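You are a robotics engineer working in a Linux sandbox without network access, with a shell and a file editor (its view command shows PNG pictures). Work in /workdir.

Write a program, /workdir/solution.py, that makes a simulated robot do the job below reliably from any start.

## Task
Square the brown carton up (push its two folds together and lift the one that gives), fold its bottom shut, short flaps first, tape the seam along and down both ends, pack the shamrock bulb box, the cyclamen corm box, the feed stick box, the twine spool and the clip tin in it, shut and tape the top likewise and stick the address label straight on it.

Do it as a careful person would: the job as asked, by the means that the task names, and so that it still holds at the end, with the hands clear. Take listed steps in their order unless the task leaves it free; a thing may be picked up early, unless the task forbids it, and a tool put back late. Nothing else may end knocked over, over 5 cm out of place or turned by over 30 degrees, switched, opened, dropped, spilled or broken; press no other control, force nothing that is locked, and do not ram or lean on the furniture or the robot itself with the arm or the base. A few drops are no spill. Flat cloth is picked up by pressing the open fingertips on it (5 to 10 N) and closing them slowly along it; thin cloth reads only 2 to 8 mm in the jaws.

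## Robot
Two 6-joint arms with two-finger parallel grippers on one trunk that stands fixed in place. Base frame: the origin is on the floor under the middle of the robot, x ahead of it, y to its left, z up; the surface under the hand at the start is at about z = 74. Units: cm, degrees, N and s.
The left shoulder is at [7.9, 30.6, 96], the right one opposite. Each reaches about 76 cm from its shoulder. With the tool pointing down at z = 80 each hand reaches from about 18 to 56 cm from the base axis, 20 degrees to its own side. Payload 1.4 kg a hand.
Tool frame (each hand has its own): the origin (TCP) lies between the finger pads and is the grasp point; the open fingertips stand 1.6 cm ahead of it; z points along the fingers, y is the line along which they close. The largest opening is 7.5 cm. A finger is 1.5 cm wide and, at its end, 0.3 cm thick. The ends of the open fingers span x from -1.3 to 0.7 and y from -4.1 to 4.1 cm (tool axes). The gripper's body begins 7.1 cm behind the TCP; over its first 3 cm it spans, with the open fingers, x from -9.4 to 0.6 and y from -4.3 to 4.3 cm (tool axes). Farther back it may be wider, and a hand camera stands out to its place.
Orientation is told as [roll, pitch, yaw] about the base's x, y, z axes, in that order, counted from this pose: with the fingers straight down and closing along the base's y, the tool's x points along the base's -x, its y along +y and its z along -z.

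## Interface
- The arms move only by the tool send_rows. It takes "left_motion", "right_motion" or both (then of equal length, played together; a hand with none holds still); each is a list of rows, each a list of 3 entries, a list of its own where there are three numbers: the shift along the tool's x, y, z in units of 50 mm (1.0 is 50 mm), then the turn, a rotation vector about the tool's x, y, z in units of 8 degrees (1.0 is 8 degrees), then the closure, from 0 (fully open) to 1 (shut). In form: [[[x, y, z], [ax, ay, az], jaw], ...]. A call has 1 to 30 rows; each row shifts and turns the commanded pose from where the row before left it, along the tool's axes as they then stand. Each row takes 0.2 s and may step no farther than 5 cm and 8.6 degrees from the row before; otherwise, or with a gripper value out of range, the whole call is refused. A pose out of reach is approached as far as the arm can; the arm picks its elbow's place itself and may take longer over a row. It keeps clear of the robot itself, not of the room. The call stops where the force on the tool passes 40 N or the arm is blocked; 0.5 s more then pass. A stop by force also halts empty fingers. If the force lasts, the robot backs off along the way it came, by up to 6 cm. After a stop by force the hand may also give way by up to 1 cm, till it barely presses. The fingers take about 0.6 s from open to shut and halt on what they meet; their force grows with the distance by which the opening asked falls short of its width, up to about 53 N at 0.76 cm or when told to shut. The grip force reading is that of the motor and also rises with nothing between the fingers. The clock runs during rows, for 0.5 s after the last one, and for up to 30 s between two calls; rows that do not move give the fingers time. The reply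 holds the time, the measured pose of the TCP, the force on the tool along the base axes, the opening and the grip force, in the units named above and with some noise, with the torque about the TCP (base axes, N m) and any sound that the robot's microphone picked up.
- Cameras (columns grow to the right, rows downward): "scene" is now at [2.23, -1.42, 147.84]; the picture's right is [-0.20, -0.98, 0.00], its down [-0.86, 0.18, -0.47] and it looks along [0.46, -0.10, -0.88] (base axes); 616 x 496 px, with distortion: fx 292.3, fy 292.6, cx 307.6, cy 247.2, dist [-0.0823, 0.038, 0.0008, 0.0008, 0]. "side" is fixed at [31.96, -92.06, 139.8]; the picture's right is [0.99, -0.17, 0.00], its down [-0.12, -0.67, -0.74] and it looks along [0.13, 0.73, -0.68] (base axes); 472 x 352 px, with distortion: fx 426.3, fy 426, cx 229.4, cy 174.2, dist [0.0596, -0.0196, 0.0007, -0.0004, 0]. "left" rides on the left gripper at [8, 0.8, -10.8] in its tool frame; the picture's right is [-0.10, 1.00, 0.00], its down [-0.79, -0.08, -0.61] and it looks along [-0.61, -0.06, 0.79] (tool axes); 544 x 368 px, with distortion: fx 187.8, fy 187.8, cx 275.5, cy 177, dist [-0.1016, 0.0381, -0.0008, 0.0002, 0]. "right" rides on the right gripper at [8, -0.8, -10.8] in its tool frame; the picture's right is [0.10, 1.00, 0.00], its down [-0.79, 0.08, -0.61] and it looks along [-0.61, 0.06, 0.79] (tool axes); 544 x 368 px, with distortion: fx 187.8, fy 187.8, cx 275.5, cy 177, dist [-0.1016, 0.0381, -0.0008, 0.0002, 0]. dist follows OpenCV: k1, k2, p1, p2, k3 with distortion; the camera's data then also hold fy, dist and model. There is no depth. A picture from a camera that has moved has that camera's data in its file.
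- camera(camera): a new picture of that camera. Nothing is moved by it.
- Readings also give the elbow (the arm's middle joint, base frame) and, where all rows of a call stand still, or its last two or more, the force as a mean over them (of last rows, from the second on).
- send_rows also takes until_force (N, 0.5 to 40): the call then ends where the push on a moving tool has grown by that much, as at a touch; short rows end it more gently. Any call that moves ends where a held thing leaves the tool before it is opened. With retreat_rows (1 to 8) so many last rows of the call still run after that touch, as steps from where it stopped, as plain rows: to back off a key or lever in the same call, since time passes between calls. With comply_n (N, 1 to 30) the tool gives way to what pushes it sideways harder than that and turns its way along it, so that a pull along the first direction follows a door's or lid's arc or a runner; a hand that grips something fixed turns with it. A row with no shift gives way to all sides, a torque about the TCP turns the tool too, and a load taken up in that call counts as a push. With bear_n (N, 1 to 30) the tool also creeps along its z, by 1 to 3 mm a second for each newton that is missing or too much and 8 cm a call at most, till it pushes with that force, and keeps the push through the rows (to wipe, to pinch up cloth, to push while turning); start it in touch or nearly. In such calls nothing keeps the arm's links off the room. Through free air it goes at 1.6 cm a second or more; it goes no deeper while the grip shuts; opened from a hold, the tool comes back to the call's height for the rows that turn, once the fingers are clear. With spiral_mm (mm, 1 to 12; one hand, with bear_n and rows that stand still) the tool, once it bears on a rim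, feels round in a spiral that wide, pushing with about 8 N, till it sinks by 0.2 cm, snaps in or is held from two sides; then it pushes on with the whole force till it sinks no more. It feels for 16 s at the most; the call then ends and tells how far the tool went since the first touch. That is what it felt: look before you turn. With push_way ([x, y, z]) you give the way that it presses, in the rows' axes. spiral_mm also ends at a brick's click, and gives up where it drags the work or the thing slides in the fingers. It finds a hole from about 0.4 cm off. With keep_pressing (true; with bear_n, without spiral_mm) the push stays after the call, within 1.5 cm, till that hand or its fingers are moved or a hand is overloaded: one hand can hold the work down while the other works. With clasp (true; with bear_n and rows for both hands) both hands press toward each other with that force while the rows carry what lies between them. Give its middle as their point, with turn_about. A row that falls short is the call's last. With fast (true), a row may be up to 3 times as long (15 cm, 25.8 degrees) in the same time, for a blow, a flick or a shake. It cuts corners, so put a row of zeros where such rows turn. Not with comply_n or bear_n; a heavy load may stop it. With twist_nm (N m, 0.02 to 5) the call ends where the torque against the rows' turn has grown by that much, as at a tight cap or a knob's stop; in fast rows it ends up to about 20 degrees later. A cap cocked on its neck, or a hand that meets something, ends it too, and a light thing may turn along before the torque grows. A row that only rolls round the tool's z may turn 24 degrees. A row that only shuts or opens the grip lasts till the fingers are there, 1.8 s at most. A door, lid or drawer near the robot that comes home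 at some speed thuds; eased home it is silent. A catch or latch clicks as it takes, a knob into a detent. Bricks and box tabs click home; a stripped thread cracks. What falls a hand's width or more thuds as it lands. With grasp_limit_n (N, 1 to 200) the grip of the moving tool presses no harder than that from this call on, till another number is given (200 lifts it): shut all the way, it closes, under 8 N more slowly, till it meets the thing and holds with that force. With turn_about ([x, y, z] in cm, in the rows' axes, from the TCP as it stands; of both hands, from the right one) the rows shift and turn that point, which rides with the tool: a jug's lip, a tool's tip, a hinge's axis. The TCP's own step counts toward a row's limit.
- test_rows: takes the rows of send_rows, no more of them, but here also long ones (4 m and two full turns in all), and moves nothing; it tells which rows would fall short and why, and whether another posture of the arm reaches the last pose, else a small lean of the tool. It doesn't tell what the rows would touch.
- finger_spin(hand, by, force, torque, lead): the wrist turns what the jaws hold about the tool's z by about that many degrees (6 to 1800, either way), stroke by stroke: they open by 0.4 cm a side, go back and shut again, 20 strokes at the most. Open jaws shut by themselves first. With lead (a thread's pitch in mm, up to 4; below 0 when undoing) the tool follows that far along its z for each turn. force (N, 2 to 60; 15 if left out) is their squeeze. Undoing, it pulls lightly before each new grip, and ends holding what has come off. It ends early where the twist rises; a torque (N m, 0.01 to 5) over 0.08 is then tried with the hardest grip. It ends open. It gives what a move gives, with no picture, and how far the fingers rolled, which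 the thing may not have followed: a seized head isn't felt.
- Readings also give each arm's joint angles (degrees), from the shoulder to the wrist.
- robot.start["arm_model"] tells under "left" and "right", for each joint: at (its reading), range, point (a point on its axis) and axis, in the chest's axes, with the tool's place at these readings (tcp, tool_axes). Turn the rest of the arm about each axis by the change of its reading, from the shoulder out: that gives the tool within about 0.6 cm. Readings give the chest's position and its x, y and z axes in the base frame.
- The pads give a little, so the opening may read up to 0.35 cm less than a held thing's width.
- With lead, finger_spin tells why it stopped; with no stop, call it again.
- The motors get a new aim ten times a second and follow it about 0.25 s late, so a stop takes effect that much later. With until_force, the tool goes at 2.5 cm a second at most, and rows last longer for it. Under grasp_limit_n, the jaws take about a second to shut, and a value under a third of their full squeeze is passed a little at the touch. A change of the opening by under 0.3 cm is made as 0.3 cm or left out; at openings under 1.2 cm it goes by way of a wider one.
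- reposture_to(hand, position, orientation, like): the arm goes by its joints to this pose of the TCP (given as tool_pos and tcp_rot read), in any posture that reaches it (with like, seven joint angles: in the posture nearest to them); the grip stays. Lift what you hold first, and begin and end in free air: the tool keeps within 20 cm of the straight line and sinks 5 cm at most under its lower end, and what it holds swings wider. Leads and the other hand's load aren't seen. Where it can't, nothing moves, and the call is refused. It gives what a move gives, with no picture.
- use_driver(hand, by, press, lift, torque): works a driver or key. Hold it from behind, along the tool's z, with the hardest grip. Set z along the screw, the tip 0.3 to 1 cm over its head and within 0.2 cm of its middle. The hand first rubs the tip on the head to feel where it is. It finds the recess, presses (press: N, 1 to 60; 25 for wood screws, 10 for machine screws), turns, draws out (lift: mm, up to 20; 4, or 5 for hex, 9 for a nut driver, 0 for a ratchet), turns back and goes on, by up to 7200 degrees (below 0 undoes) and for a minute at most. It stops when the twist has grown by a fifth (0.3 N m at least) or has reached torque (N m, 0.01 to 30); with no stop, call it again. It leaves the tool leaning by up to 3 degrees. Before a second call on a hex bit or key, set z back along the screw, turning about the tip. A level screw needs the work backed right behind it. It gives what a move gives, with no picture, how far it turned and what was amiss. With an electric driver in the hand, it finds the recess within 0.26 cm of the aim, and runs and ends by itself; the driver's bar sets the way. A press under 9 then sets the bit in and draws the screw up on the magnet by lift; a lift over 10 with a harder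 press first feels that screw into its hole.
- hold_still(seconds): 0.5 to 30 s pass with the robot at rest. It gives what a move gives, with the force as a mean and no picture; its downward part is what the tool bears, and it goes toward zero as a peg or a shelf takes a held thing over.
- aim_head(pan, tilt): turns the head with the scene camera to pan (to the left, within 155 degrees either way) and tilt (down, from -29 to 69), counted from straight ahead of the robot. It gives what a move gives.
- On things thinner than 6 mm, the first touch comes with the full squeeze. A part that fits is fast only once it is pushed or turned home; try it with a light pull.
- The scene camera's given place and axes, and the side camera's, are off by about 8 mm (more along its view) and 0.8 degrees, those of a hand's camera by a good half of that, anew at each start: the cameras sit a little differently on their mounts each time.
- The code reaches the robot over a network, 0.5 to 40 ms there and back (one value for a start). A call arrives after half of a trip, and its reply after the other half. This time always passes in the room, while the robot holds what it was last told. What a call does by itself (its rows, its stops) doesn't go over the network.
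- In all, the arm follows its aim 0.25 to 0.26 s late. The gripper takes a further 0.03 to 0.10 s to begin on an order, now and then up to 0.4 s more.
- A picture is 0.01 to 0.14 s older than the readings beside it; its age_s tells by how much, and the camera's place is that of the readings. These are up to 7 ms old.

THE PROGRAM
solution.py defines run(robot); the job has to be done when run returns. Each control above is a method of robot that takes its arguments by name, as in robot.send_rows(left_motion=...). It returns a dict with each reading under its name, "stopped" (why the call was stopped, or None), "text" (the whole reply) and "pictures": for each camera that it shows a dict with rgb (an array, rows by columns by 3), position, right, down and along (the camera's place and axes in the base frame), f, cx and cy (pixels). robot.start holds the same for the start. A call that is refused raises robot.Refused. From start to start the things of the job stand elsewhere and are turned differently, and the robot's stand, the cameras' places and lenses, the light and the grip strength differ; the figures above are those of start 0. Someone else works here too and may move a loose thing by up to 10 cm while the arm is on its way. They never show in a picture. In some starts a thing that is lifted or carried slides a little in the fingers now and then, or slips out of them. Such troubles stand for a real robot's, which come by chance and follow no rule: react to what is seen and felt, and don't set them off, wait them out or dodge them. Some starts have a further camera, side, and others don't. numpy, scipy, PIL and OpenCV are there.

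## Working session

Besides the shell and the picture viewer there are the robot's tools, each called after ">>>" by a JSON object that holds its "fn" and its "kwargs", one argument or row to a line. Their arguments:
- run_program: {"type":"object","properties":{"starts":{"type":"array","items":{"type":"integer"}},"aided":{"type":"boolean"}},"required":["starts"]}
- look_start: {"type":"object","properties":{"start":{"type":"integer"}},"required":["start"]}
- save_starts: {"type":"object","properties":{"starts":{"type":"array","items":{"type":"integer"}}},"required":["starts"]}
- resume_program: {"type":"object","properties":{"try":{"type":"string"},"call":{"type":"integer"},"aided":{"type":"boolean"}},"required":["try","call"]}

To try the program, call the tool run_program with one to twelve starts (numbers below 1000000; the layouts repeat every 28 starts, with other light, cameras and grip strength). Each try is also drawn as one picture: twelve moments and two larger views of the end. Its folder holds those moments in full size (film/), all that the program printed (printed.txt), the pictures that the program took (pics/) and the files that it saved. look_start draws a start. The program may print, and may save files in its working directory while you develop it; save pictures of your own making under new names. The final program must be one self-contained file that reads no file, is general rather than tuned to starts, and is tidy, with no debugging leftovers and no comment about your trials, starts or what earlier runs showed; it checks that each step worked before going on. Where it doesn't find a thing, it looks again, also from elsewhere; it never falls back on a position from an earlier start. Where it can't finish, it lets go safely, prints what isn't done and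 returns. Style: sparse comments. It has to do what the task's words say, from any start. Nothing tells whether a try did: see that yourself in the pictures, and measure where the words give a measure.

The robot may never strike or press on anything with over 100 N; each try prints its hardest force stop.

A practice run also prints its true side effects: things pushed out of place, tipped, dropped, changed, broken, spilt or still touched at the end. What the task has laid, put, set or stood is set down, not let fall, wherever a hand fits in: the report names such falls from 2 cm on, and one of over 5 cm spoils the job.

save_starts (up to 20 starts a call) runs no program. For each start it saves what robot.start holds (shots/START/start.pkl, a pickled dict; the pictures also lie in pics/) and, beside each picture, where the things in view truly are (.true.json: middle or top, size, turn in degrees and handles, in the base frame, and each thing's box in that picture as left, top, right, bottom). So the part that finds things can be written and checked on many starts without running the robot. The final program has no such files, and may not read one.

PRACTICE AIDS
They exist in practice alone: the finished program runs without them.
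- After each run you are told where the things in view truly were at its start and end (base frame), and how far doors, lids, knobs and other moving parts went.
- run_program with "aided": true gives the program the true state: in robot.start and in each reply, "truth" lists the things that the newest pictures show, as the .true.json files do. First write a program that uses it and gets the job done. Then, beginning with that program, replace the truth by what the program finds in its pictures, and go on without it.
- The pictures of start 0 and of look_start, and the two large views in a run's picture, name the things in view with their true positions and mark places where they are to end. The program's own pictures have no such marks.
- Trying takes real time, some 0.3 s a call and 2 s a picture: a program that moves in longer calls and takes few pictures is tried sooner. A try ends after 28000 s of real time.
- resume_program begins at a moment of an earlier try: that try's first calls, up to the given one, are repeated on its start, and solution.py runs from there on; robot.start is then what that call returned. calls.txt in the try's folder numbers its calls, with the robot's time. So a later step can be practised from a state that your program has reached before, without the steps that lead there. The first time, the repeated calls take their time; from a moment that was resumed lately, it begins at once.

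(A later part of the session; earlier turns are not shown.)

```bash
cd /workdir; cat src/e_things.py src/g_eyes.py src/h_square.py
```

```text
TABLE = 74.0
LONG, WIDE, CARD, FLAP = 24.35, 17.35, 0.35, 8.6
RIM = (5.1, 4.7)
BOTTOM_UP, LYING, UPRIGHT = -1, 0, 1


class Carton:
    """Axes: along the seam, across it, and from bottom to top. Walls 0 and 2 are the long ones; end 0 is the bottom."""

    def __init__(self, middle, axes, shear=90.0, flaps=None):
        self.middle, self.axes, self.shear = np.array(middle, float), axes, shear
        self.flaps = np.zeros((2, 4)) if flaps is None else np.array(flaps, float)

    def but(self, **changes):
        return Carton(**dict(vars(self), **changes))

    def wall(self, i):
        """Middle, direction, outward normal and length."""
        a, b, h = self.axes.T
        side, sign = a * cos(self.shear) - b * sin(self.shear), 1 if i < 2 else -1
        if i % 2:
            return self.middle + sign * a * LONG / 2, side, sign * cross(h, side), WIDE
        return self.middle - sign * side * WIDE / 2, a, sign * b, LONG

    def flap(self, end, i, angle=None):
        """Hinge middle, hinge direction, direction toward the free edge and outward normal."""
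        middle, along, out, _ = self.wall(i)
        up, angle = self.axes[:, 2] * (2 * end - 1), self.flaps[end, i] if angle is None else angle
        return middle + up * RIM[i % 2], along, up * cos(angle) - out * sin(angle), out * cos(angle) + up * sin(angle)

    def panels(self, without=()):
        boxes = []
        for i in range(4):
            middle, along, out, length = self.wall(i)
            boxes.append(Box(middle, np.column_stack([along, self.axes[:, 2], out]), (length + CARD, 2 * RIM[i % 2], CARD)))
            for end in (0, 1):
                if (end, i) not in without:
                    hinge, along, way, out = self.flap(end, i)
                    boxes.append(Box(hinge + way * FLAP / 2, np.column_stack([along, way, out]), (length - CARD, FLAP, CARD)))
        return boxes

    def corners(self):
        return np.vstack([b.corners() for b in self.panels()])

    def on_table(self, lift=0.0):
        return self.but(middle=self.middle + Z * (TABLE + lift - self.corners()[:, 2].min()))

    def folded(self, angles):
        flaps = self.flaps.copy()
        flaps[self.upper, list(angles)] = list(angles.values())
        return self.but(flaps=flaps)

    def frame(self):
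        """Level directions to the right along the seam and away from the robot, and the middle of the shut upper face."""
        ex = unit(self.axes[:, 0] * vec(1, 1, 0))
        return ex, cross(Z, ex), self.middle + Z * (RIM[0] + CARD / 2)

    def sides(self):
        """The near and the far long wall."""
        return (0, 2) if self.axes[:, 1] @ self.frame()[1] < 0 else (2, 0)

    @property
    def upper(self):
        return int(self.axes[2, 2] > 0)

    @property
    def limp(self):
        """The tube can shear until the short flaps are folded."""
        return not self.flaps.any()

    @property
    def stance(self):
        return round(self.axes[2, 2])

    def rolled(self, angle):
        return self.but(axes=self.axes @ turn(X, angle)).on_table()

    def at(self, place, way):
        return self.but(middle=vec(*place[:2], self.middle[2]), axes=turn(Z, way - bearing(self.axes[:, 0])) @ self.axes)


def lying_carton(foot, ex, shear):
    """foot: the middle of the wall that lies on the table."""
    middle = vec(*foot[:2], TABLE + CARD / 2) + (ex * cos(shear) + Z * sin(shear)) * WIDE / 2
    return Carton(middle, np.column_stack([ex, -Z, cross(Z, ex)]), shear)


class Item:
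    def __init__(self, name, middle, yaw, size):
        self.name, self.middle, self.yaw, self.size = name, np.array(middle, float), yaw, np.array(size, float)
        self.round = size[0] == size[1]

    def at(self, place, yaw, floor=TABLE):
        return Item(self.name, vec(*place[:2], floor + self.size[2] / 2), yaw, self.size)

    def box(self):
        return Box(self.middle, turn(Z, self.yaw), self.size)

    def rim(self):
        if self.round:
            return self.middle + np.array([heading(a) for a in range(0, 360, 30)]) * self.size[0] / 2
        return edge_points(self.box().corners()[[0, 2, 6, 4]] + Z * self.size[2] / 2, True, 1.5)

    def yaws(self):
        return self.yaw + np.arange(0, 360, 20 if self.round else 180)

    def grip(self, yaw, lean, bank=0.0):
        """The fingers lean toward the yaw, and bank sideways."""
        way = heading(yaw)
        R = turn(way, bank) @ aim(way * sin(lean) - Z * cos(lean), -way)
        height = max(self.size[2] / 2 - 0.9, 2.1 - self.size[2] / 2)
        return self.middle + Z * height - way * (0.4 if self.round else 1.1) * sin(lean) / sin(33), R


ASIDE = {"left": (vec(20, 54, 102), rpy(0, -15, 55)), "right": (vec(17, -58, 101), rpy(0, -15, -65))}
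REST = {"left": (vec(26, 46, 102), rpy(0, -20, 25)), "right": (vec(24, -52, 103), rpy(0, -20, -40))}
SWEEP = {"left": [(-10, 40, 60, 65, 35, -80), (20, 20, 130, -45, -70, -75), (30, 35, 90, 75, -50, -65),
                  (30, 20, 90, 75, -45, 80), (-5, 30, 90, 65, 40, 65), (-15, 30, 110, -35, 65, 65)],
         "right": [(-25, 20, 95, 75, 40, -85), (30, 0, 125, 55, -65, -105), (30, 35, 90, 75, -50, -65),
                   (25, 0, 130, 65, -65, 40), (15, -25, 120, 45, 40, 65), (-25, 5, 125, 65, 45, 100)]}


def gun_boxes(place):
    middle, axes = lying_gun(place)
    parts = {"roll": ((3.9, 1), 0, (10.5, 6.2, 5.8)), "roll across": ((3.9, 1), 90, (10.5, 6.2, 5.8)),
             "nose": ((10.5, -3.4), -20, (10, 5, 5.8)), "handle": ((-8.4, -1.65), 0, (14, 3, 3.4))}
    return {"gun " + key: Box(middle + axes @ vec(*at, 0), turn(Z, place[2] + yaw), size) for key, (at, yaw, size) in parts.items()}


class Eyes:
    """What is known of the things, and the looks that keep it true."""

    def __init__(self, robot):
        self.rig = Rig(robot)
        self.room = Room(self.rig)
        self.carton = self.gun = self.grip = self.feeder = self.table = self.sought = None
        self.items, self.packed = {}, {}

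    def go(self, hand, p, R, jaw=None, wanted=2.5, **more):
        self.room.travel(hand, p, R, jaw, wanted, extra=self.carton.panels() if self.carton else (), **more)

    def rest(self, *hands, poses=REST):
        for hand in hands:
            if np.linalg.norm(self.rig.goal[hand][0] - poses[hand][0]) > 2:
                self.go(hand, *poses[hand], wanted=3)

    def survey(self):
        """Finds all things, and the arms' errors from many views of the table and the flat carton."""
        rig, room = self.rig, self.room
        room.boxes = {"low": Box((70, 0, 70), np.eye(3), (106, 200, 28)), "far": Box((80, -20, 90), np.eye(3), (46, 120, 26))}
        rig.head(-15, 52)
        for _ in range(3):
            self.rest(*HANDS, poses=ASIDE)
            cams = [rig.look("scene")]
            flat = find_flat(cams[0])
            if flat is None:
                rig.head(-15 + room.rng.uniform(-15, 15), 56)
                continue
            self.table, flat = calibrate(rig, cams, find_table(cams[0]), flat, (8, 4, 3))
            middle = vec(*flat[:2], 0) + heading(flat[2]) * 8.5
            for hand in HANDS:
                for q in SWEEP[hand]:
                    self.go(hand, *chain(hand, q + np.eye(6)[0] * bearing(middle - shoulder(hand)))[2:], wanted=3)
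                    rig.wait(0.5)
                    cams.append(rig.look(hand))
                self.rest(hand, poses=ASIDE)
            cams.append(rig.look("scene"))
            after, _, seen = refine(cams[-1:], flat_carton, flat, ("card",), (2, 2, 5))
            if seen > 0.5 and (np.abs(after - flat) < (0.4, 0.4, 1)).all():
                break
        else:
            raise Failed("the flat carton was not found lying still")
        self.table, flat = calibrate(rig, cams, self.table, flat, (30, 20, 10, 5, 3))
        self.carton = lying_carton(flat, heading(flat[2]), 2)
        poster = poster_box(find_poster(cams[-1], self.table))
        room.boxes = {"table": table_box(*self.table, 8), "poster": Box(poster.middle + poster.axes[:, 0], poster.axes, poster.half * 2 + (3, 2, 2))}
        front, left = self.table
        self.seek("label", self.see_feeder, vec(front + 30, left - 30, 0), 25, cams[-1])
        self.seek("tape gun", self.see_gun, vec(front + 25, left - 95, 0), 25, cams[-1])
        for name in ITEMS:
            self.seek(name, partial(self.see_item, name), vec(front + 30, left - 25, 0), 36, cams[-1])

    def seek(self, name, see, near, reach, cam=None):
        """Looks from the head, then with the arms out of the view, then through a hand's camera."""
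        rig = self.rig
        if see(cam or rig.look("scene"), near, reach):
            return
        self.rest(*HANDS, poses=ASIDE)
        if see(rig.look("scene"), near, max(reach, 25)):
            return
        hand = HANDS[int(near[1] < -15)]
        for swing in (0, 25, -25):
            way = bearing(near - shoulder(hand)) + swing
            self.go(hand, shoulder(hand) + heading(way) * 34 + Z * 9, rpy(0, -35, way))
            if see(rig.look(hand), near, max(reach, 25)):
                return
        raise Failed(f"the {name} was not found")

    def look_again(self, hand, name, see, near):
        """From where the hand hovers; a thing that was just found from elsewhere is not sought a second time."""
        just, self.sought = self.sought == name, None
        if not see(self.rig.look(hand), near, 12) and not just:
            self.seek(name, see, near, 12)
            self.sought = name

    def hidden(self, cam, *but):
        """The pixels that show something other than the open table: known large things and the arms."""
        solids = [b.corners() for key, b in self.room.boxes.items() if not key.startswith(("table", "item", "feeder label", *but))]
        mask = covered(cam, solids + [b.corners() for b in self.carton.panels()], 2)
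        mask |= ~covered(cam, [Box(vec(*self.table, TABLE) + (35, -60, 2.5), np.eye(3), (74, 124, 5)).corners()])
        return mask | arms_in_view(self.rig, cam)

    def see_feeder(self, cam, near, reach):
        place = find_feeder(cam, near, reach, self.hidden(cam, "feeder"))
        if place is not None:
            self.feeder = place
            self.room.boxes.update(feeder_boxes(place, 7.5))
        return place is not None

    def see_gun(self, cam, near, reach):
        place = find_gun(cam, near, reach, self.hidden(cam, "gun"))
        if place is not None:
            self.gun = place
            self.room.boxes.update(gun_boxes(place))
        return place is not None

    def see_item(self, name, cam, near, reach):
        item = find_item(cam, name, near, reach, self.hidden(cam))
        if item:
            self.note(item)
        return item is not None

    def note(self, item):
        self.items[item.name] = item
        self.room.boxes["item " + item.name] = item.box()

    def see_carton(self, *guesses, reach=4.0, free=()):
        """Measures the carton where it is expected; failing that, farther round and with the free hands out of the view."""
        guesses = guesses or [self.carton]
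        self.carton = guesses[0]
        for attempt, (far, turns) in enumerate(((reach, 14), (13, 35), (20, 60))):
            if attempt == 2:
                self.rest(*free)
            cam = self.rig.look("scene")
            shears = [c.but(shear=c.shear + more) for c in guesses for more in (0, -25, 20)[:3 if attempt and c.limp and c.shear > 70 else 1]]
            carton, seen, wrong = max((track(cam, c, far, turns, 12 * (c.limp and c.shear > 5)) for c in shears), key=lambda fit: fit[1] - 3 * fit[2])
            if seen > 0.3 and wrong < 0.12:
                self.carton = carton
                return carton
        raise Failed("the carton does not stand as it should")

    def see_tube(self, near, angles, free=("right",)):
        return self.see_carton(*(lying_carton(near.wall(0)[0], near.axes[:, 0], a) for a in angles), reach=6, free=free)


def jaw_for(opening):
    return float(np.clip(1 - opening / 7.5, 0, 1))


def pressed(poses, jaw, forces, point=TIP):
    forces = np.broadcast_to(forces, (len(poses), 3))
    return [(p, R, jaw, (force, point)) for (p, R), force in zip(poses, forces)]


def spun(z, x, angles=(0, -50, 50, -100, 100)):
    return [aim(z, turn(z, a) @ x) for a in angles]


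def moved(a, b):
    return np.linalg.norm(a.middle - b.middle) + 0.2 * np.linalg.norm(rotvec(a.axes.T @ b.axes)) + 0.15 * abs(a.shear - b.shear)


# The tube's angle, its shift to the right, the push along the right wall and across it, and the right hand's lean.
CRACKING = [(2, 0, 21, 0), (9, 0, 21, 2), (15, 0, 17, 3.5), (26, 0, 12, 3.5), (36, 0, 10, 3), (47, 0, 9, 3), (58, 0, 8, 3), (69, 0, 7, 3)]
RAISING = [(0, 0, 7, 2, 10), (26, 0, 10, 3.5, 10), (36, 0, 9, 3, 10), (47, 0, 8, 3, 7), (60, 0, 7, 3, 0), (75, 0, 8, 3, -10), (90, 0, 8, 3, -23),
           (90, 0.2, 7, 3, -23), (90, 9, 7, 3, -23), (105, 9, 10, 2.5, -35), (120, 9, 7, 2.5, -42), (138, 9, 4, 2.5, -46)]
SQUARE, AJAR = 8, 7
CLASP = 5.2


class Tube:
    """The carton's states on the way through some steps, a centimetre left of where it lies."""

    def __init__(self, flat, steps):
        self.ex, self.ey = ex, ey = flat.axes[:, 0], flat.axes[:, 2]
        angles = [max(step[0], flat.shear) for step in steps]
        feet = [vec(*flat.wall(0)[0][:2], TABLE) + ex * (step[1] * (flat.shear < 50) - 1) for step in steps]
        self.states = [lying_carton(foot, ex, angle) for foot, angle in zip(feet, angles)]
        self.scenes = [state.panels() for state in self.states]
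        self.left = [foot - ey * 3 - ex * 12.6 + Z * (2.5 if step[1] else 0.1) for foot, step in zip(feet, steps)]
        self.right = [foot - ey * 3 + ex * 12 + self.way(angle) * 17 + Z * CARD for foot, angle in zip(feet, angles)]
        self.pushes = [self.way(angle + 90) * step[3] - self.way(angle) * step[2] for angle, step in zip(angles, steps)]
        self.braces = [ex * (3 + step[1] / 3) if step[1] else ex * (-push @ ex - 1) - Z * 4 for push, step in zip(self.pushes, steps)]

    def way(self, angle):
        return self.ex * cos(angle) + Z * sin(angle)

    def leaning(self, side, swing, lean, flip=1):
        d = turn(Z, side * swing) @ self.ex * side
        return aim(d * sin(lean) - Z * cos(lean), -cross(Z, d) * side * flip)


class Squarer(Eyes):
    def must(self, paths, **options):
        if not self.rig.follow(paths, **options):
            raise Failed(f"a move was cut short: {self.rig.last['stopped'] or 'out of reach'}")

    def bracing(self, flat, **more):
        """The left fingertip's path at the left fold, and how hard the hand is put to it."""
        room, tube = self.room, Tube(flat, RAISING[:SQUARE + 1])
        choices = [tube.leaning(1, 0, 35, -1)] + [tube.leaning(1, swing, 35 + swing / 8) for swing in (0, 25, 50, 65)]
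        poses = room.stroke("left", tube.left[:2], choices, tube.scenes, stiff=(20, 20, 20), wanted=1.5, other=(), **more)
        cost = room.cost
        poses += room.stroke("left", tube.left[2:], [poses[-1][1]], tube.scenes[2:], after=poses[-1][1], other=(), **more)
        return pressed(poses, 1, tube.braces), max(cost, room.cost / 1.5)

    def cracking(self, flat, **more):
        """The right fingertip's corner in the right fold."""
        tube, corner = Tube(flat, CRACKING), vec(0.7, 0.3, 1.6)
        choices = [tube.leaning(-1, *pair) for pair in ((60, 47), (40, 44), (20, 42))]
        tips, scenes = [tube.right[0] + tube.ex * 3] + tube.right, tube.scenes[:1] + tube.scenes
        poses = self.room.stroke("right", tips, choices, scenes, point=corner, stiff=(10, 10, 10), wanted=1.5, other=(), **more)
        return pressed(poses[1:], 1, tube.pushes, corner), self.room.cost

    def raising(self, flat, **more):
        """The right fingers' flank on the right fold, leaning over it more and more."""
        tube = Tube(flat, RAISING)
        axes = [aim(-tube.way(90 - step[4]) + tube.ey * 0.15, -tube.ey) for step in RAISING]
        flank = vec(0, -0.8 * np.sign(axes[0][:, 1] @ tube.ex), 0.4)
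        tips = [tip + Z * 0.3 for tip in tube.right]
        poses = self.room.stroke("right", tips, [axes], tube.scenes, point=flank, stiff=(6, 0.7, 6), other=(), **more)
        return pressed(poses, 1, tube.pushes, flank), 2 * self.room.cost

    def squaring_cost(self, flat, bound=np.inf):
        cost = 0
        for plan in (self.bracing, self.cracking, self.raising):
            if cost < bound:
                cost = max(cost, plan(flat, skip=("item",))[1])
        return cost

    def opening_place(self):
        """The flat carton as it lies or, if the hands lack room there, slid to the nearest place where they have it."""
        flat = self.carton
        best = (0 if flat.shear > AJAR else self.squaring_cost(flat), flat)
        if best[0] < 4:
            return flat
        foot, way = flat.wall(0)[0], bearing(flat.axes[:, 0])
        fixed = [box for key, box in self.room.boxes.items() if not key.startswith(("table", "item"))]
        shifts = product((0, -4, -8, -12), (0, -4, 4), (0, -90 - way, -80 - way))
        for dx, dy, yaw in sorted(shifts, key=lambda d: np.hypot(*d[:2]) + 0.3 * abs(d[2]))[1:]:
            half, there = (lying_carton(foot + vec(dx, dy, 0) * s, heading(way + yaw * s), 2) for s in (0.5, 1))
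            points = np.vstack([edge_points(box.corners()[[0, 2, 6, 4]], True, 2) for box in half.panels() + there.panels()])
            if foot[0] + dx > self.table[0] + 7 and points[:, 0].min() > 19 and min(box.distance(points).min() for box in fixed) > 1.2:
                best = min(best, (self.squaring_cost(there, best[0]), there), key=lambda option: option[0])
                if best[0] < 2:
                    break
        return best[1]

    def slide(self, there):
        """Drags the flat carton under the right hand's open fingertips."""
        flat = self.carton
        tips = [c.wall(0)[0] + c.axes[:, 0] * 10.5 + Z * 1.1 for c in (flat, there)]
        choices = [[aim(c.axes[:, 2] * sin(lean) - Z * cos(lean), -c.axes[:, 2]) for c in (flat, there)] for lean in (5, 25)]
        bent = Box(PLATFORM.middle, PLATFORM.axes, PLATFORM.half * 2 + 9)
        start, end = self.room.stroke("right", tips, choices, [[bent]] * 2, opening=7.5, stiff=(20, 0.5, 20), skip=("table",), other=())
        self.rest("left")
        self.go("right", start[0] + Z * 5, start[1], 0)
        if moved(flat, self.see_carton(free=HANDS)) < 2:
            pull = -Z * 11 + unit(end[0] - start[0]) * 4
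            self.must({"right": [start, (*start, 0, (-Z * 11, TIP)), (*start, 0, (pull, TIP)), end, (), (*end, 0, NO_PUSH)]}, step=0.8, spin=2.5)
            self.must({"right": [(end[0] + Z * 6,)]})
            self.see_carton(there, reach=8, free=HANDS)

    def square(self, hover):
        """Pushes the folds together and lifts the right one, then folds the tube well past square, so that it stays open."""
        flat = self.carton
        ex, ajar = flat.axes[:, 0], flat.shear > AJAR
        left, right = self.bracing(flat)[0], (self.raising if ajar else self.cracking)(flat)[0]
        self.go("left", left[0][0] + Z * 6, left[0][1], 1)
        self.go("right", right[0][0] + ex * 3 + Z * 6, right[0][1], 1)
        if moved(flat, self.see_carton(free=HANDS)) > 0.8:
            return False
        self.must({"left": [(left[0][0] + Z,)]}, step=1.5)
        self.must({"left": [(*left[0][:3], (-Z * 3, TIP))]}, step=0.3)
        if not ajar:
            self.crack(flat, left[0], right, hover)
            there = Tube(flat, CRACKING).states[2]
            seen = self.see_tube(there, (18, 6))
            if seen.shear <= AJAR or np.linalg.norm((seen.wall(0)[0] - there.wall(0)[0]) @ there.axes * (1, 1, 0.5)) > 1.8:
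                self.must({"left": [(None, None, 1, NO_PUSH), (left[0][0] + Z * 6,)]}, step=0.8)
                return False
            flat = lying_carton(flat.wall(0)[0], ex, seen.shear)
            right = self.raising(flat)[0]
            self.go("right", right[0][0] + ex * 3 + Z * 3, right[0][1], 1, 1.5)
        self.raise_tube(flat, left, right)
        return self.see_tube(self.carton, (88, 58, 28), HANDS).shear > 72

    def crack(self, flat, left, right, hover):
        """A flat tube opens only if the right fingertip meets its fold between the two layers, so that height is felt from the table."""
        rig, tube = self.rig, Tube(flat, CRACKING)
        p, R, _, (_, corner) = right[0]
        ex = tube.ex
        left = pressed([left[:2]] * len(right), 1, tube.braces)
        self.must({"right": [(p + ex * 3 + Z * 0.5,)]}, step=1.5)
        self.must({"right": [(p + ex * 3 - Z * 0.5, R, 1, (-Z * 3, corner))]}, step=0.3)
        level = rig.pose("right")[0][2] + hover
        p = vec(*p[:2], level)
        for gap in (3, 2.6, 2.2, 1.8):
            self.must({"right": [(p + ex * gap, R, 1, NO_PUSH)]}, step=0.3)
            p[2] += 0.7 * (level - rig.pose("right")[0][2])
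        self.must({"right": [(p, R, 1, (-ex * 4, corner))]}, step=0.3)
        light = (None, None, None, (ex * 3 - Z * 4, TIP))
        if (p - rig.pose("right")[0]) @ ex < 1.3:
            self.must({"left": [light, left[0]], "right": [(p, R, 1, (-ex * 7, corner)), (p, R, 1, right[0][3])]}, step=0.6)
            self.must({"left": left[1:], "right": right[1:]}, step=0.6)
            self.must({"left": [light], "right": [pose[:3] + (NO_PUSH,) for pose in right[:2:-1]]}, step=1)
            p, R = right[3][:2]
        self.must({"right": [(p + ex * 4, R, 1, NO_PUSH)]}, step=0.8)

    def raise_tube(self, flat, left, right):
        tube = Tube(flat, RAISING)
        p, R, _, (_, flank) = right[0]
        ex = tube.ex
        self.must({"right": [(p + ex * 2.5, R)]}, step=1.2)
        self.must({"right": [(p, R, 1, (-ex * 3, flank))]}, step=0.4)
        self.must({"left": left, "right": right[:len(left)]}, step=0.6)
        p, R = left[-1][:2]
        self.must({"left": [(p - ex * 2 + Z, R, 1, NO_PUSH), (p - ex * 3 + Z * 4,)]})
        self.carton = tube.states[SQUARE]
        self.rest("left")
        self.must({"right": right[SQUARE + 1:]}, step=0.6)
        self.rig.wait(2)
        p, R = right[SQUARE][:2]
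        self.must({"right": right[-2:SQUARE - 1:-1] + [(p, R, 1, NO_PUSH)]}, step=0.8)
        self.must({"right": [(p + tube.way(30) * 5,), (p + tube.way(30) * 9 + Z * 3,)]}, step=0.6)

    def clasp_plan(self, place, way, roll, lift):
        """The shut right fingertips on one end wall, and on the other the open left ones, which turn the carton and keep it square.
        Fingers hold on a wall only while they are nearly level."""
        room, carton = self.room, self.carton
        start = bearing(carton.axes[:, 0])
        square = 92 + np.clip(0.5 * (90 - carton.shear), -6, 6) if carton.limp else 90.0
        states = [carton] * 2
        for s in np.linspace(0, 1, 7):
            state = carton.but(shear=carton.shear + (square - carton.shear) * min(2 * s, 1)).rolled(roll * s)
            states.append(state.at(carton.middle + (vec(*place, 0) - carton.middle) * s, start + wrap(way - start) * s).on_table(lift))
        states += [states[-1].on_table(-0.2), states[-1].on_table()]
        ups = np.sign(np.round(carton.axes[2] + states[-1].axes[2]))
        scenes = [c.panels() for c in states]
        outs = np.r_[3.5, np.zeros(len(states) - 2), 3.5] + CARD / 2
        tips = {h: [c.wall(i)[0] - c.wall(i)[1] * 3.8 * ups[1] + c.axes[:, 2] * 1.5 * ups[2] + c.wall(i)[2] * out for c, out in zip(states, outs)]
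                for h, i in zip(HANDS, (3, 1))}
        sides = [side for side in (Z, -Z, Y, -Y)[:2 if carton.limp else 4] if max(c.axes[2] @ side for c in states) < 0.3]
        choices = [[aim(-c.wall(3)[2], c.axes @ side) for c in states] for side in sides]
        left = room.stroke("left", tips["left"], choices, scenes, opening=CLASP, stiff=(30, 0.8, 30), play=15 if roll else 30, slack=2, dip=9, other=())
        for rises, more in (((22, 10), dict(play=10, dip=10)), ((40, 65, 90), dict(play=30))):
            choices = [[aim(-ex, Z * sin(a) - ey * cos(a)) @ turn(Y, -27) for ex, ey, _ in (c.frame() for c in states)] for a in rises]
            right = room.stroke("right", tips["right"], choices, scenes, point=FRONT, stiff=(3, 0.8, 1), slack=0, other=(), **more)
            if roll or room.cost < 8:
                break
        return states, {"left": left, "right": right}

    def carry(self, place, way, roll=0, lift=1.2):
        """Takes the carton between both hands, rolls it about its seam and sets it down at a place, with the seam a given way."""
        rig = self.rig
        for _ in range(3):
            states, poses = self.clasp_plan(place, way, roll, lift)
            squeeze = np.array([c.axes[:, 0] for c in states[1:-1]]) * (8.5 if roll else 7)
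            paths = {"left": pressed(poses["left"][1:-1], jaw_for(CLASP), squeeze), "right": pressed(poses["right"][1:-1], 1, -squeeze)}
            for h in HANDS:
                self.go(h, *poses[h][0], paths[h][0][2])
            if moved(self.carton, self.see_carton(free=HANDS)) < 1:
                break
        self.must({h: [paths[h][0][:3]] for h in HANDS}, step=0.7)
        self.must({h: [(None, None, None, (paths[h][0][3][0] * k / 5, TIP)) for k in range(1, 6)] for h in HANDS})
        for first, last in ((1, 4), (4, 6), (6, 8)):
            self.must({h: paths[h][first:last] for h in HANDS}, step=1.0, spin=4)
            tips = [p + R @ TIP for p, R in map(rig.pose, HANDS)]
            if (tips[1] - tips[0]) @ states[last].axes[:, 0] < LONG - 3:
                print("The carton has slipped from the hands.")
                break
        else:
            self.must({h: paths[h][-1:] for h in HANDS}, step=0.5)
            last = len(states) - 1
        self.must({h: [(None, None, None, (rig.goal[h][3][0] * k / 4, TIP)) for k in (3, 2, 1, 0)] for h in HANDS})
        self.must({h: [(rig.goal[h][0] + states[last].axes[:, 0] * side * 3.5 + Z * 0.2,)] for h, side in zip(HANDS, (-1, 1))}, step=0.8)
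        ends = (states[-1], states[0]) if roll else states[-1:]
        self.see_carton(*(c.but(shear=90.0).at(states[last].middle, bearing(states[last].axes[:, 0])) for c in ends), free=HANDS)

    def bring(self, place, way, within=2.0):
        """Shifts the carton to a place; it is lifted only while it stands on open flaps."""
        for slack in (0, 1.5, 2.5, 3.5):
            if moved(self.carton, self.carton.at(place, way)) < within + slack and abs(self.carton.shear - 90) < 4 + slack:
                return
            self.carry(place, way, 0, 1.2 * (self.carton.stance == BOTTOM_UP))
        raise Failed("the carton did not come to its place")
```

```bash
cd /workdir; cat src/f_see.py
```

```text
def sample(image, pixels):
    pixels = np.asarray(pixels, np.float32)
    return cv2.remap(np.asarray(image, np.float32), pixels[..., 0], pixels[..., 1], cv2.INTER_LINEAR)


def prism(middle, radius, height, sides=16):
    ring = np.array([heading(a) for a in np.arange(sides) * 360 / sides]) * radius
    return np.vstack([middle + ring + Z * height / 2, middle + ring - Z * height / 2])


def hulls(cam, solids, z):
    """For each convex solid, its outline on the plane and the numbers of the corners that make it."""
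    first = 0
    for solid in solids:
        flat = cam.cast(solid, z)[:, :2]
        order = cv2.convexHull(flat.astype(np.float32), returnPoints=False).ravel()
        yield flat[order], order + first
        first += len(solid)


def outline(cam, solids, step):
    """Points on the solids' common outline, as weights of their corners, with their pixels and outward normals."""
    corners = np.vstack(solids)
    shapes = list(hulls(cam, solids, TABLE))
    weights, outs = [], []
    for flat, order in shapes:
        for a, b, edge in zip(order, np.roll(order, -1), np.roll(flat, -1, 0) - flat):
            shares = np.arange(0.5, np.linalg.norm(corners[a] - corners[b]) / step + 0.2)
            part = np.zeros((len(shares), len(corners)))
            part[:, b] = shares / max(len(shares), 1)
            part[:, a] = 1 - part[:, b]
            weights.append(part)
            outs.append(np.tile(unit([edge[1], -edge[0], 1e-9]), (len(shares), 1)))
    weights, outs = np.vstack(weights), np.vstack(outs)
    points = cam.cast(weights @ corners, TABLE)
    free = (points - cam.pos) @ cam.R[:, 2] > 3
    for flat, _ in shapes:
        edges, to = np.roll(flat, -1, 0) - flat, (points + outs * 0.3)[:, None, :2] - flat
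        free &= (edges[:, 0] * to[..., 1] - edges[:, 1] * to[..., 0]).min(1) < 0
    pixels = cam.project(points)
    along = cam.project(points + np.cross(Z, outs) * 0.1) - pixels
    normals = along[:, ::-1] * (-1, 1) / (np.linalg.norm(along, axis=1, keepdims=True) + 1e-9)
    free &= ((pixels > 5) & (pixels < np.array(cam.rgb.shape[1::-1]) - 6)).all(1)
    return weights[free], pixels[free], normals[free]


def borders(cam, solids, inside, outside, reach, step):
    """Finds the step from one colour to the other within some pixels of the outline."""
    weights, pixels, normals = outline(cam, solids, step)
    if not len(pixels):
        return weights, pixels, normals, 0
    span = np.arange(-reach - 5, reach + 5.1, 0.5)
    lines = pixels[:, None] + normals[:, None] * span[:, None]
    kernel = np.r_[np.ones(6), np.zeros(9)][None] / 6
    match = np.minimum(cv2.filter2D(sample(inside, lines), -1, kernel), cv2.filter2D(sample(outside, lines), -1, kernel[:, ::-1]))
    match *= np.abs(span) <= reach
    blend = cv2.filter2D(sample(outside, lines) - sample(inside, lines), -1, np.sign(np.arange(-4.0, 5))[None]) / 8
    rows, at = np.arange(len(pixels)), np.argmax((match > 0.7) * (2 + blend - 0.4 * np.abs(span) / reach), 1)
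    found = match[rows, at] > 0.7
    colours = sample(cam.smooth, lines)[rows[:, None], np.clip(at[:, None] + np.arange(-6, 7), 0, len(span) - 1)]
    before, after = colours[:, :2].mean(1, keepdims=True), colours[:, -2:].mean(1, keepdims=True)
    shares = ((colours - after) * (before - after)).sum(2) / (((before - after) ** 2).sum(2) + 1e-6)
    offsets = span[at] + 0.5 * (np.clip(shares[:, 2:-2], 0, 1).sum(1) - 4.5)
    return weights[found], (pixels + normals * offsets[:, None])[found], normals[found], len(pixels)


def misses(cam, solids, border):
    weights, pixels, normals, _ = border
    return ((cam.project(weights @ np.vstack(solids)) - pixels) * normals).sum(1)


def refine(cams, shape, guess, inside, spread, reaches=(5, 3, 2), step=0.5, outside=("table",)):
    """Fits the shape's values to its borders with the ground. Gives them, their deviations and the share of the outline seen."""
    values, spread = np.array(guess, float), np.array(spread, float)
    masks = [(cam.mask(*inside) & ~own_hand(cam), cam.mask(*outside) & ~cam.mask(*inside)) for cam in cams]
    for reach in reaches:
        found = [borders(cam, shape(values), *pair, reach, step) for cam, pair in zip(cams, masks)]
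        for scale in (0.5 * reach, 0.25 * reach):
            trials = [shape(values + change) for change in np.vstack([0 * spread, np.diag(spread) * 0.002])]
            r, *moved = (np.concatenate([misses(cam, solids, border) for cam, border in zip(cams, found)]) for solids in trials)
            J = (np.array(moved) - r).T / 0.002
            weights = 0.5 / (1 + (r / scale) ** 2) ** 2
            cover = np.linalg.inv((J.T * weights) @ J + np.eye(len(values)))
            values = values - spread * (cover @ ((J.T * weights) @ r + (values - guess) / spread))
    return values, spread * np.sqrt(np.diag(cover)), (np.abs(r) < 1.2).sum() / max(1, sum(border[3] for border in found))


def plan_view(cam, image, middle, half, z, cell):
    """The image as a map of the level plane: rows along x, columns along y."""
    steps = np.arange(-round(half / cell), round(half / cell) + 1) * cell
    points = np.stack(np.broadcast_arrays(middle[0] + steps[:, None], middle[1] + steps, z), -1)
    return sample(image, cam.project(points)) * ((points - cam.pos) @ cam.R[:, 2] > 3)


def search(cam, shape, guess, score, reach, turns, cell=0.4, rim=1.6):
    """The place (x, y, yaw) near the guess where the shape best covers what scores high and is rimmed by what scores low."""
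    best = (-np.inf,)
    z = np.vstack(shape(guess))[:, 2].mean()
    size = np.linalg.norm(cam.cast(np.vstack(shape(guess)), z)[:, :2] - guess[:2], axis=1).max() + rim + 1
    seen, count = plan_view(cam, score, guess, size + reach, z, cell), round(size / cell)
    for yaw in guess[2] + np.asarray(turns):
        body = np.zeros((2 * count + 1,) * 2, np.uint8)
        for flat, _ in hulls(cam, shape(vec(*guess[:2], yaw)), z):
            cv2.fillConvexPoly(body, np.int32(((flat - guess[:2]) / cell + count)[:, ::-1] * 16), 1, shift=4)
        around = cv2.dilate(body, cv2.getStructuringElement(cv2.MORPH_ELLIPSE, (2 * round(rim / cell) + 1,) * 2)) - body
        fits = cv2.matchTemplate(seen, np.float32(body / body.sum() - around / around.sum()), cv2.TM_CCORR)
        at = np.unravel_index(fits.argmax(), fits.shape)
        best = max(best, (fits.max(), *(guess[:2] + (np.array(at) - len(fits) // 2) * cell), yaw))
    return np.array(best[1:]), best[0]


def flat_carton(place):
    """The four panels of the folded tube, flaps and all; the place is that of the wall on the table."""
    ex, ey = heading(place[2]), heading(place[2] + 90)
    panels = ((-11.7, 0, 12.3, 0, 13.7), (12.3, 0, 29.2, 0.6, 13.3), (-11.7, 0.35, 5.3, 0.95, 13.3), (5.3, 0.95, 29.2, 0.95, 13.7))
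    return [np.array([vec(*place[:2], TABLE + z + up) + ex * s + ey * w for s, z in (p[:2], p[2:4]) for w in (-p[4], p[4]) for up in (0, CARD)])
            for p in panels]


def table_box(front, left, thick=2.35):
    return Box((front + 35, left - 60, TABLE - thick / 2), np.eye(3), (70, 120, thick))


def own_hand(cam):
    """The part of a hand camera's picture that the hand may fill."""
    mask = np.zeros(cam.rgb.shape[:2], np.uint8)
    if cam.name in HANDS:
        p, R = cam.reading
        fingers, body = hand_points(round(cam.opening, 1))
        seen = (cam.pos, cam.R)
        cam.pos, cam.R = cam.given
        for part in (*np.split(fingers, 2), body[body[:, 0] < 1]):
            cv2.fillConvexPoly(mask, cv2.convexHull(np.int32(cam.project(part @ R.T + p))), 1)
        cam.pos, cam.R = seen
    return cv2.dilate(mask, np.ones((21, 21))) > 0


ARM_SPREAD = vec(0.8, 0.25, 0.25, 2.5, 2.5, 2.5, 1.0, 1.0, 0.5, 0.4, 0.4, 0.4, 0.4, 0.4, 0.4)
HEAD_SPREAD = vec(0.7, 0.7, 0.7, 0.8, 0.8, 1.2)


def calibrate(rig, cams, table, flat, reaches):
    """Fits the errors of the head and the arms to the outlines of the table and the flat carton in all pictures."""
    parts = {"scene": slice(5, 11), "left": slice(11, 26), "right": slice(26, 41)}
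    spread = np.r_[np.full(5, 20.0), HEAD_SPREAD, ARM_SPREAD, ARM_SPREAD]
    mean = np.r_[table, flat, np.zeros(36)]
    values = np.r_[table, flat, rig.head_error, rig.arms["left"].errors, rig.arms["right"].errors]
    masks = []
    for cam in cams:
        green, card, free = cam.mask("table"), cam.mask("card"), ~own_hand(cam)
        masks.append([(green, ~green & ~card & free), (card, green)])

    def shapes(v):
        return [table_box(*v[:2]).corners()], flat_carton(v[2:5])

    def residuals(cam, found, v):
        rig.place(cam, v[parts[cam.name]])
        return np.concatenate([misses(cam, solids, border) for solids, border in zip(shapes(v), found)])

    for reach in reaches:
        found = [[borders(rig.place(cam, values[parts[cam.name]]), solids, *pair, reach, step)
                  for solids, pair, step in zip(shapes(values), pairs, (2, 1))] for cam, pairs in zip(cams, masks)]
        for scale in reach * vec(0.8, 0.4, 0.2):
            normal, slope = np.diag(spread ** -2.0), (values - mean) / spread ** 2
            for cam, border in zip(cams, found):
                used = np.r_[0:5, parts[cam.name]]
                r = residuals(cam, border, values)
                J = np.column_stack([residuals(cam, border, values + step) - r for step in np.eye(41)[used] * 0.01]) / 0.01
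                weights = 1 / (1 + (r / scale) ** 2) ** 2 / (1 + scale ** 2)
                # No picture counts for more than the arm's play allows.
                play = J[:, -6:] * 0.1
                W = np.diag(weights) - (play.T * weights).T @ np.linalg.solve(np.eye(6) + (play.T * weights) @ play, play.T * weights)
                normal[np.ix_(used, used)] += J.T @ W @ J
                slope[used] += J.T @ W @ r
            values = values - np.linalg.solve(normal, slope)
    rig.head_error = values[parts["scene"]]
    for h in HANDS:
        rig.arms[h].errors = values[parts[h]]
        rig.sync(h)
    for cam in cams:
        rig.place(cam)
    return values[:2], values[2:5]


def find_table(cam):
    """The x of the table's front edge and the y of its left one."""
    score = np.float32(cam.mask("table"))
    return search(cam, lambda place: [table_box(*(place[:2] + (-35, 60))).corners()], vec(62, -22, 0), score, 25, [0], 0.5, 4)[0][:2] + (-35, 60)


def find_flat(cam):
    score = np.float32(cam.mask("card")) - cam.mask("table")
    place, fit = search(cam, flat_carton, vec(45, -20, -90), score, 24, np.arange(-45, 46, 3), 0.6, 2.4)
    return place if fit > 1.1 else None


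ITEMS = {"shamrock bulb box": ("green", (7.5, 4.8, 4.0)), "cyclamen corm box": ("pink", (7.5, 4.8, 4.0)),
         "feed stick box": ("blue", (9.0, 4.2, 2.4)), "twine spool": ("tan", (4.8, 4.8, 3.8)), "clip tin": ("yellow", (5.4, 5.4, 3.0))}
LABEL = vec(11.4, 7.6, 0.02)


def covered(cam, solids, grow=0):
    """The pixels that the solids fill."""
    mask = np.zeros(cam.rgb.shape[:2], np.uint8)
    for flat, _ in hulls(cam, solids, TABLE):
        rim = edge_points(np.c_[flat, np.full(len(flat), TABLE)], True, 2)
        cv2.fillPoly(mask, [np.int32(np.clip(cam.project(rim), -2000, 2000) * 16)], 1, shift=4)
    return cv2.dilate(mask, np.ones((2 * grow + 1,) * 2)) > 0


def arms_in_view(rig, cam):
    solids = []
    for hand in set(HANDS) - {cam.name}:
        p, R = rig.pose(hand)
        fingers, body = hand_points(round(rig.opening(hand), 1))
        solids += [part @ R.T + p for part in (*np.split(fingers, 2), body)]
        balls = [prism(middle, radius, 1.5 * radius, 8) for middle, radius in zip(*arm_balls(hand, rig.arms[hand].joints(p, R)))]
        solids += [np.vstack(pair) for pair in zip(balls, balls[1:])]
    return covered(cam, [solid for solid in solids if solid[:, 2].max() < cam.pos[2] - 3], 1)


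def locate(cam, shape, guess, reach, turns, colours, others=(), ignore=None, least=0.6, cell=0.4):
    """Looks for a thing of these colours on the table. Gives its place, or None."""
    free = ~own_hand(cam) if ignore is None else ~own_hand(cam) & ~ignore
    score = np.float32((cam.mask(*colours) - 0.3 * cam.mask("table")) * free)
    place, _ = search(cam, shape, np.array(guess, float), score, reach, turns, cell * 1.5)
    score = np.float32((cam.mask(*colours) + 0.7 * cam.mask(*others, *colours) - 0.3 * cam.mask("table")) * free)
    place, _ = search(cam, shape, vec(*place[:2], guess[2]), score, 3.5, turns, cell)
    scale = np.clip(cam.K[0, 0] / np.linalg.norm(cam.pos - vec(*place[:2], TABLE)), 3, 8)
    place, _, seen = refine([cam], shape, place, colours + others, (1.5, 1.5, 10), (scale, 3, 2))
    body = covered(cam, shape(place))
    filled = (cam.mask(*colours) & body & free).sum() / max(1, (body & free).sum())
    return place if seen > 0.2 and filled > least else None


def item_shape(size):
    if size[0] == size[1]:
        return lambda place: [prism(vec(*place[:2], TABLE + size[2] / 2), size[0] / 2, size[2])]
    return lambda place: [Box(vec(*place[:2], TABLE + size[2] / 2), turn(Z, place[2]), size).corners()]


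def find_item(cam, name, near, reach, ignore=None):
    colour, size = ITEMS[name]
    turns = [0] if size[0] == size[1] else np.arange(-90, 90, 7.5)
    others = ("white", "print") if colour == "green" else ("white",)
    place = locate(cam, item_shape(size), vec(*near[:2], 0), reach, turns, (colour,), others, ignore, 0.12 if colour == "green" else 0.3)
    return None if place is None else Item(name, vec(*place[:2], TABLE + size[2] / 2), place[2], size)


def gun_shape(place):
    middle, axes = lying_gun(place)
    return [Box(middle + axes @ vec(-8.8, -1.65, 0), axes, (13.1, 2.3, 3.3)).corners(), prism(middle + axes @ vec(3.9, 1, 0), 5.25, 4.8, 24)]


def lying_gun(place):
    return vec(*place[:2], TABLE + 2.9), turn(Z, place[2])


def find_gun(cam, near, reach, ignore=None):
    """From close above, only a part of the gun shows, so it has to lie about as expected."""
    most = 30 if cam.name in HANDS and reach < 20 else 180
    return locate(cam, gun_shape, near, reach, np.arange(-most, most + 1, 5), ("red", "tape"), ("warm",), ignore, 0.4)


def feeder_boxes(place, under=0.0):
    """The place is that of the label, which points away from the robot."""
    top, axes = vec(*place[:2], TABLE + 7.5), turn(Z, place[2])
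    return {"feeder": Box(top + axes @ vec(2.85, 0, -3.75), axes, (10.7, 11.8, 7.5)), "feeder label": Box(top - Z * under / 2, axes, LABEL + Z * under)}


def feeder_shape(place):
    return [box.corners() for box in feeder_boxes(place).values()]


def find_feeder(cam, near, reach, ignore=None):
    return locate(cam, feeder_shape, near, reach, np.arange(-45, 46, 5), ("grey", "white"), (), ignore)


def label_strip(pinch, way, dip, droop):
    """The label as it hangs from the fingertips, in four flat pieces."""
    ahead, across = heading(way), heading(way + 90) * LABEL[1] / 2
    dips = dip + droop * vec(0, 0.55, 0.9, 1)
    steps = vec(1.8, 3.2, 3.2, 3.2)[:, None] * (np.outer(cos(dips), ahead) - np.outer(sin(dips), Z))
    joints = pinch - steps[0] + np.cumsum(np.vstack([0 * Z, steps]), 0)
    return [np.array([a + across, a - across, b + across, b - across]) for a, b in zip(joints, joints[1:])]


def find_label(cam, pinch, way, dip=0.0, droop=0.0):
    """The point 1.8 cm from the label's near end, and its direction; None where it is not seen."""
    def shape(v):
        return label_strip(vec(*v[:2], pinch[2]), v[2], dip, v[3])

    ground = ("table", "card", "tape")
    score = np.float32(cam.mask("white")) - 0.5 * cam.mask(*ground)
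    place, fit = search(cam, lambda p: shape(np.r_[p, droop]), vec(*pinch[:2], way), score, 2.5, np.arange(-24, 25, 4), 0.25, 1.0)
    values, _, seen = refine([cam], shape, np.r_[place, droop], ("white",), (1, 1, 8, droop / 4 + 1e-3), (4, 3, 2), 0.3, ground)
    return (vec(*values[:2], pinch[2]), values[2]) if fit > 0.5 and seen > 0.3 else None


def poster_box(place):
    axes = turn(Z, place[2]) @ turn(Y, 27)
    return Box(vec(*place[:2], TABLE) + axes @ vec(0.2, 0, 14.85), axes, (0.4, 42, 29.7))


def find_poster(cam, table):
    def shape(place):
        return [poster_box(place).corners()]

    score = np.float32(cam.mask("white")) - cam.mask("table")
    place, _ = search(cam, shape, vec(table[0] + 45, table[1] - 60, 0), score, 20, np.arange(-24, 25, 3), 0.6)
    return refine([cam], shape, place, ("grey", "white"), (2, 2, 4))[0]


def track(cam, guess, reach, turns, shear):
    """The carton on the table near the guess, the share of its outline that is seen, and the share that the picture denies."""
    def carton(v):
        return guess.but(middle=vec(*v[:2], 0), axes=turn(Z, v[2]) @ guess.axes, shear=max(guess.shear + v[3], 1.0)).on_table()

    def shape(v):
        return [box.corners() for box in carton(v).panels()]

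    card, table = cam.mask("card", "tape"), cam.mask("table")
    angles = np.linspace(-turns, turns, 2 * round(turns / 3) + 1)
    place, _ = search(cam, lambda p: shape(np.r_[p, 0]), vec(*guess.middle[:2], 0), np.float32(card) - table, reach, angles)
    values, _, seen = refine([cam], shape, np.r_[place, 0], ("card", "tape"), (2, 2, 6, shear + 1e-3), (10, 6, 3, 2), 0.7)
    _, pixels, normals = outline(cam, shape(values), 0.7)
    inner, outer = (pixels[:, None] + normals[:, None] * side * np.arange(3, 9)[:, None] for side in (-1, 1))
    body = covered(cam, shape(values))
    wrong = (sample(table & body, inner).min(1) > 0.5) | (sample(card & ~body, outer).min(1) > 0.5)
    return carton(values), seen, wrong.mean()
```

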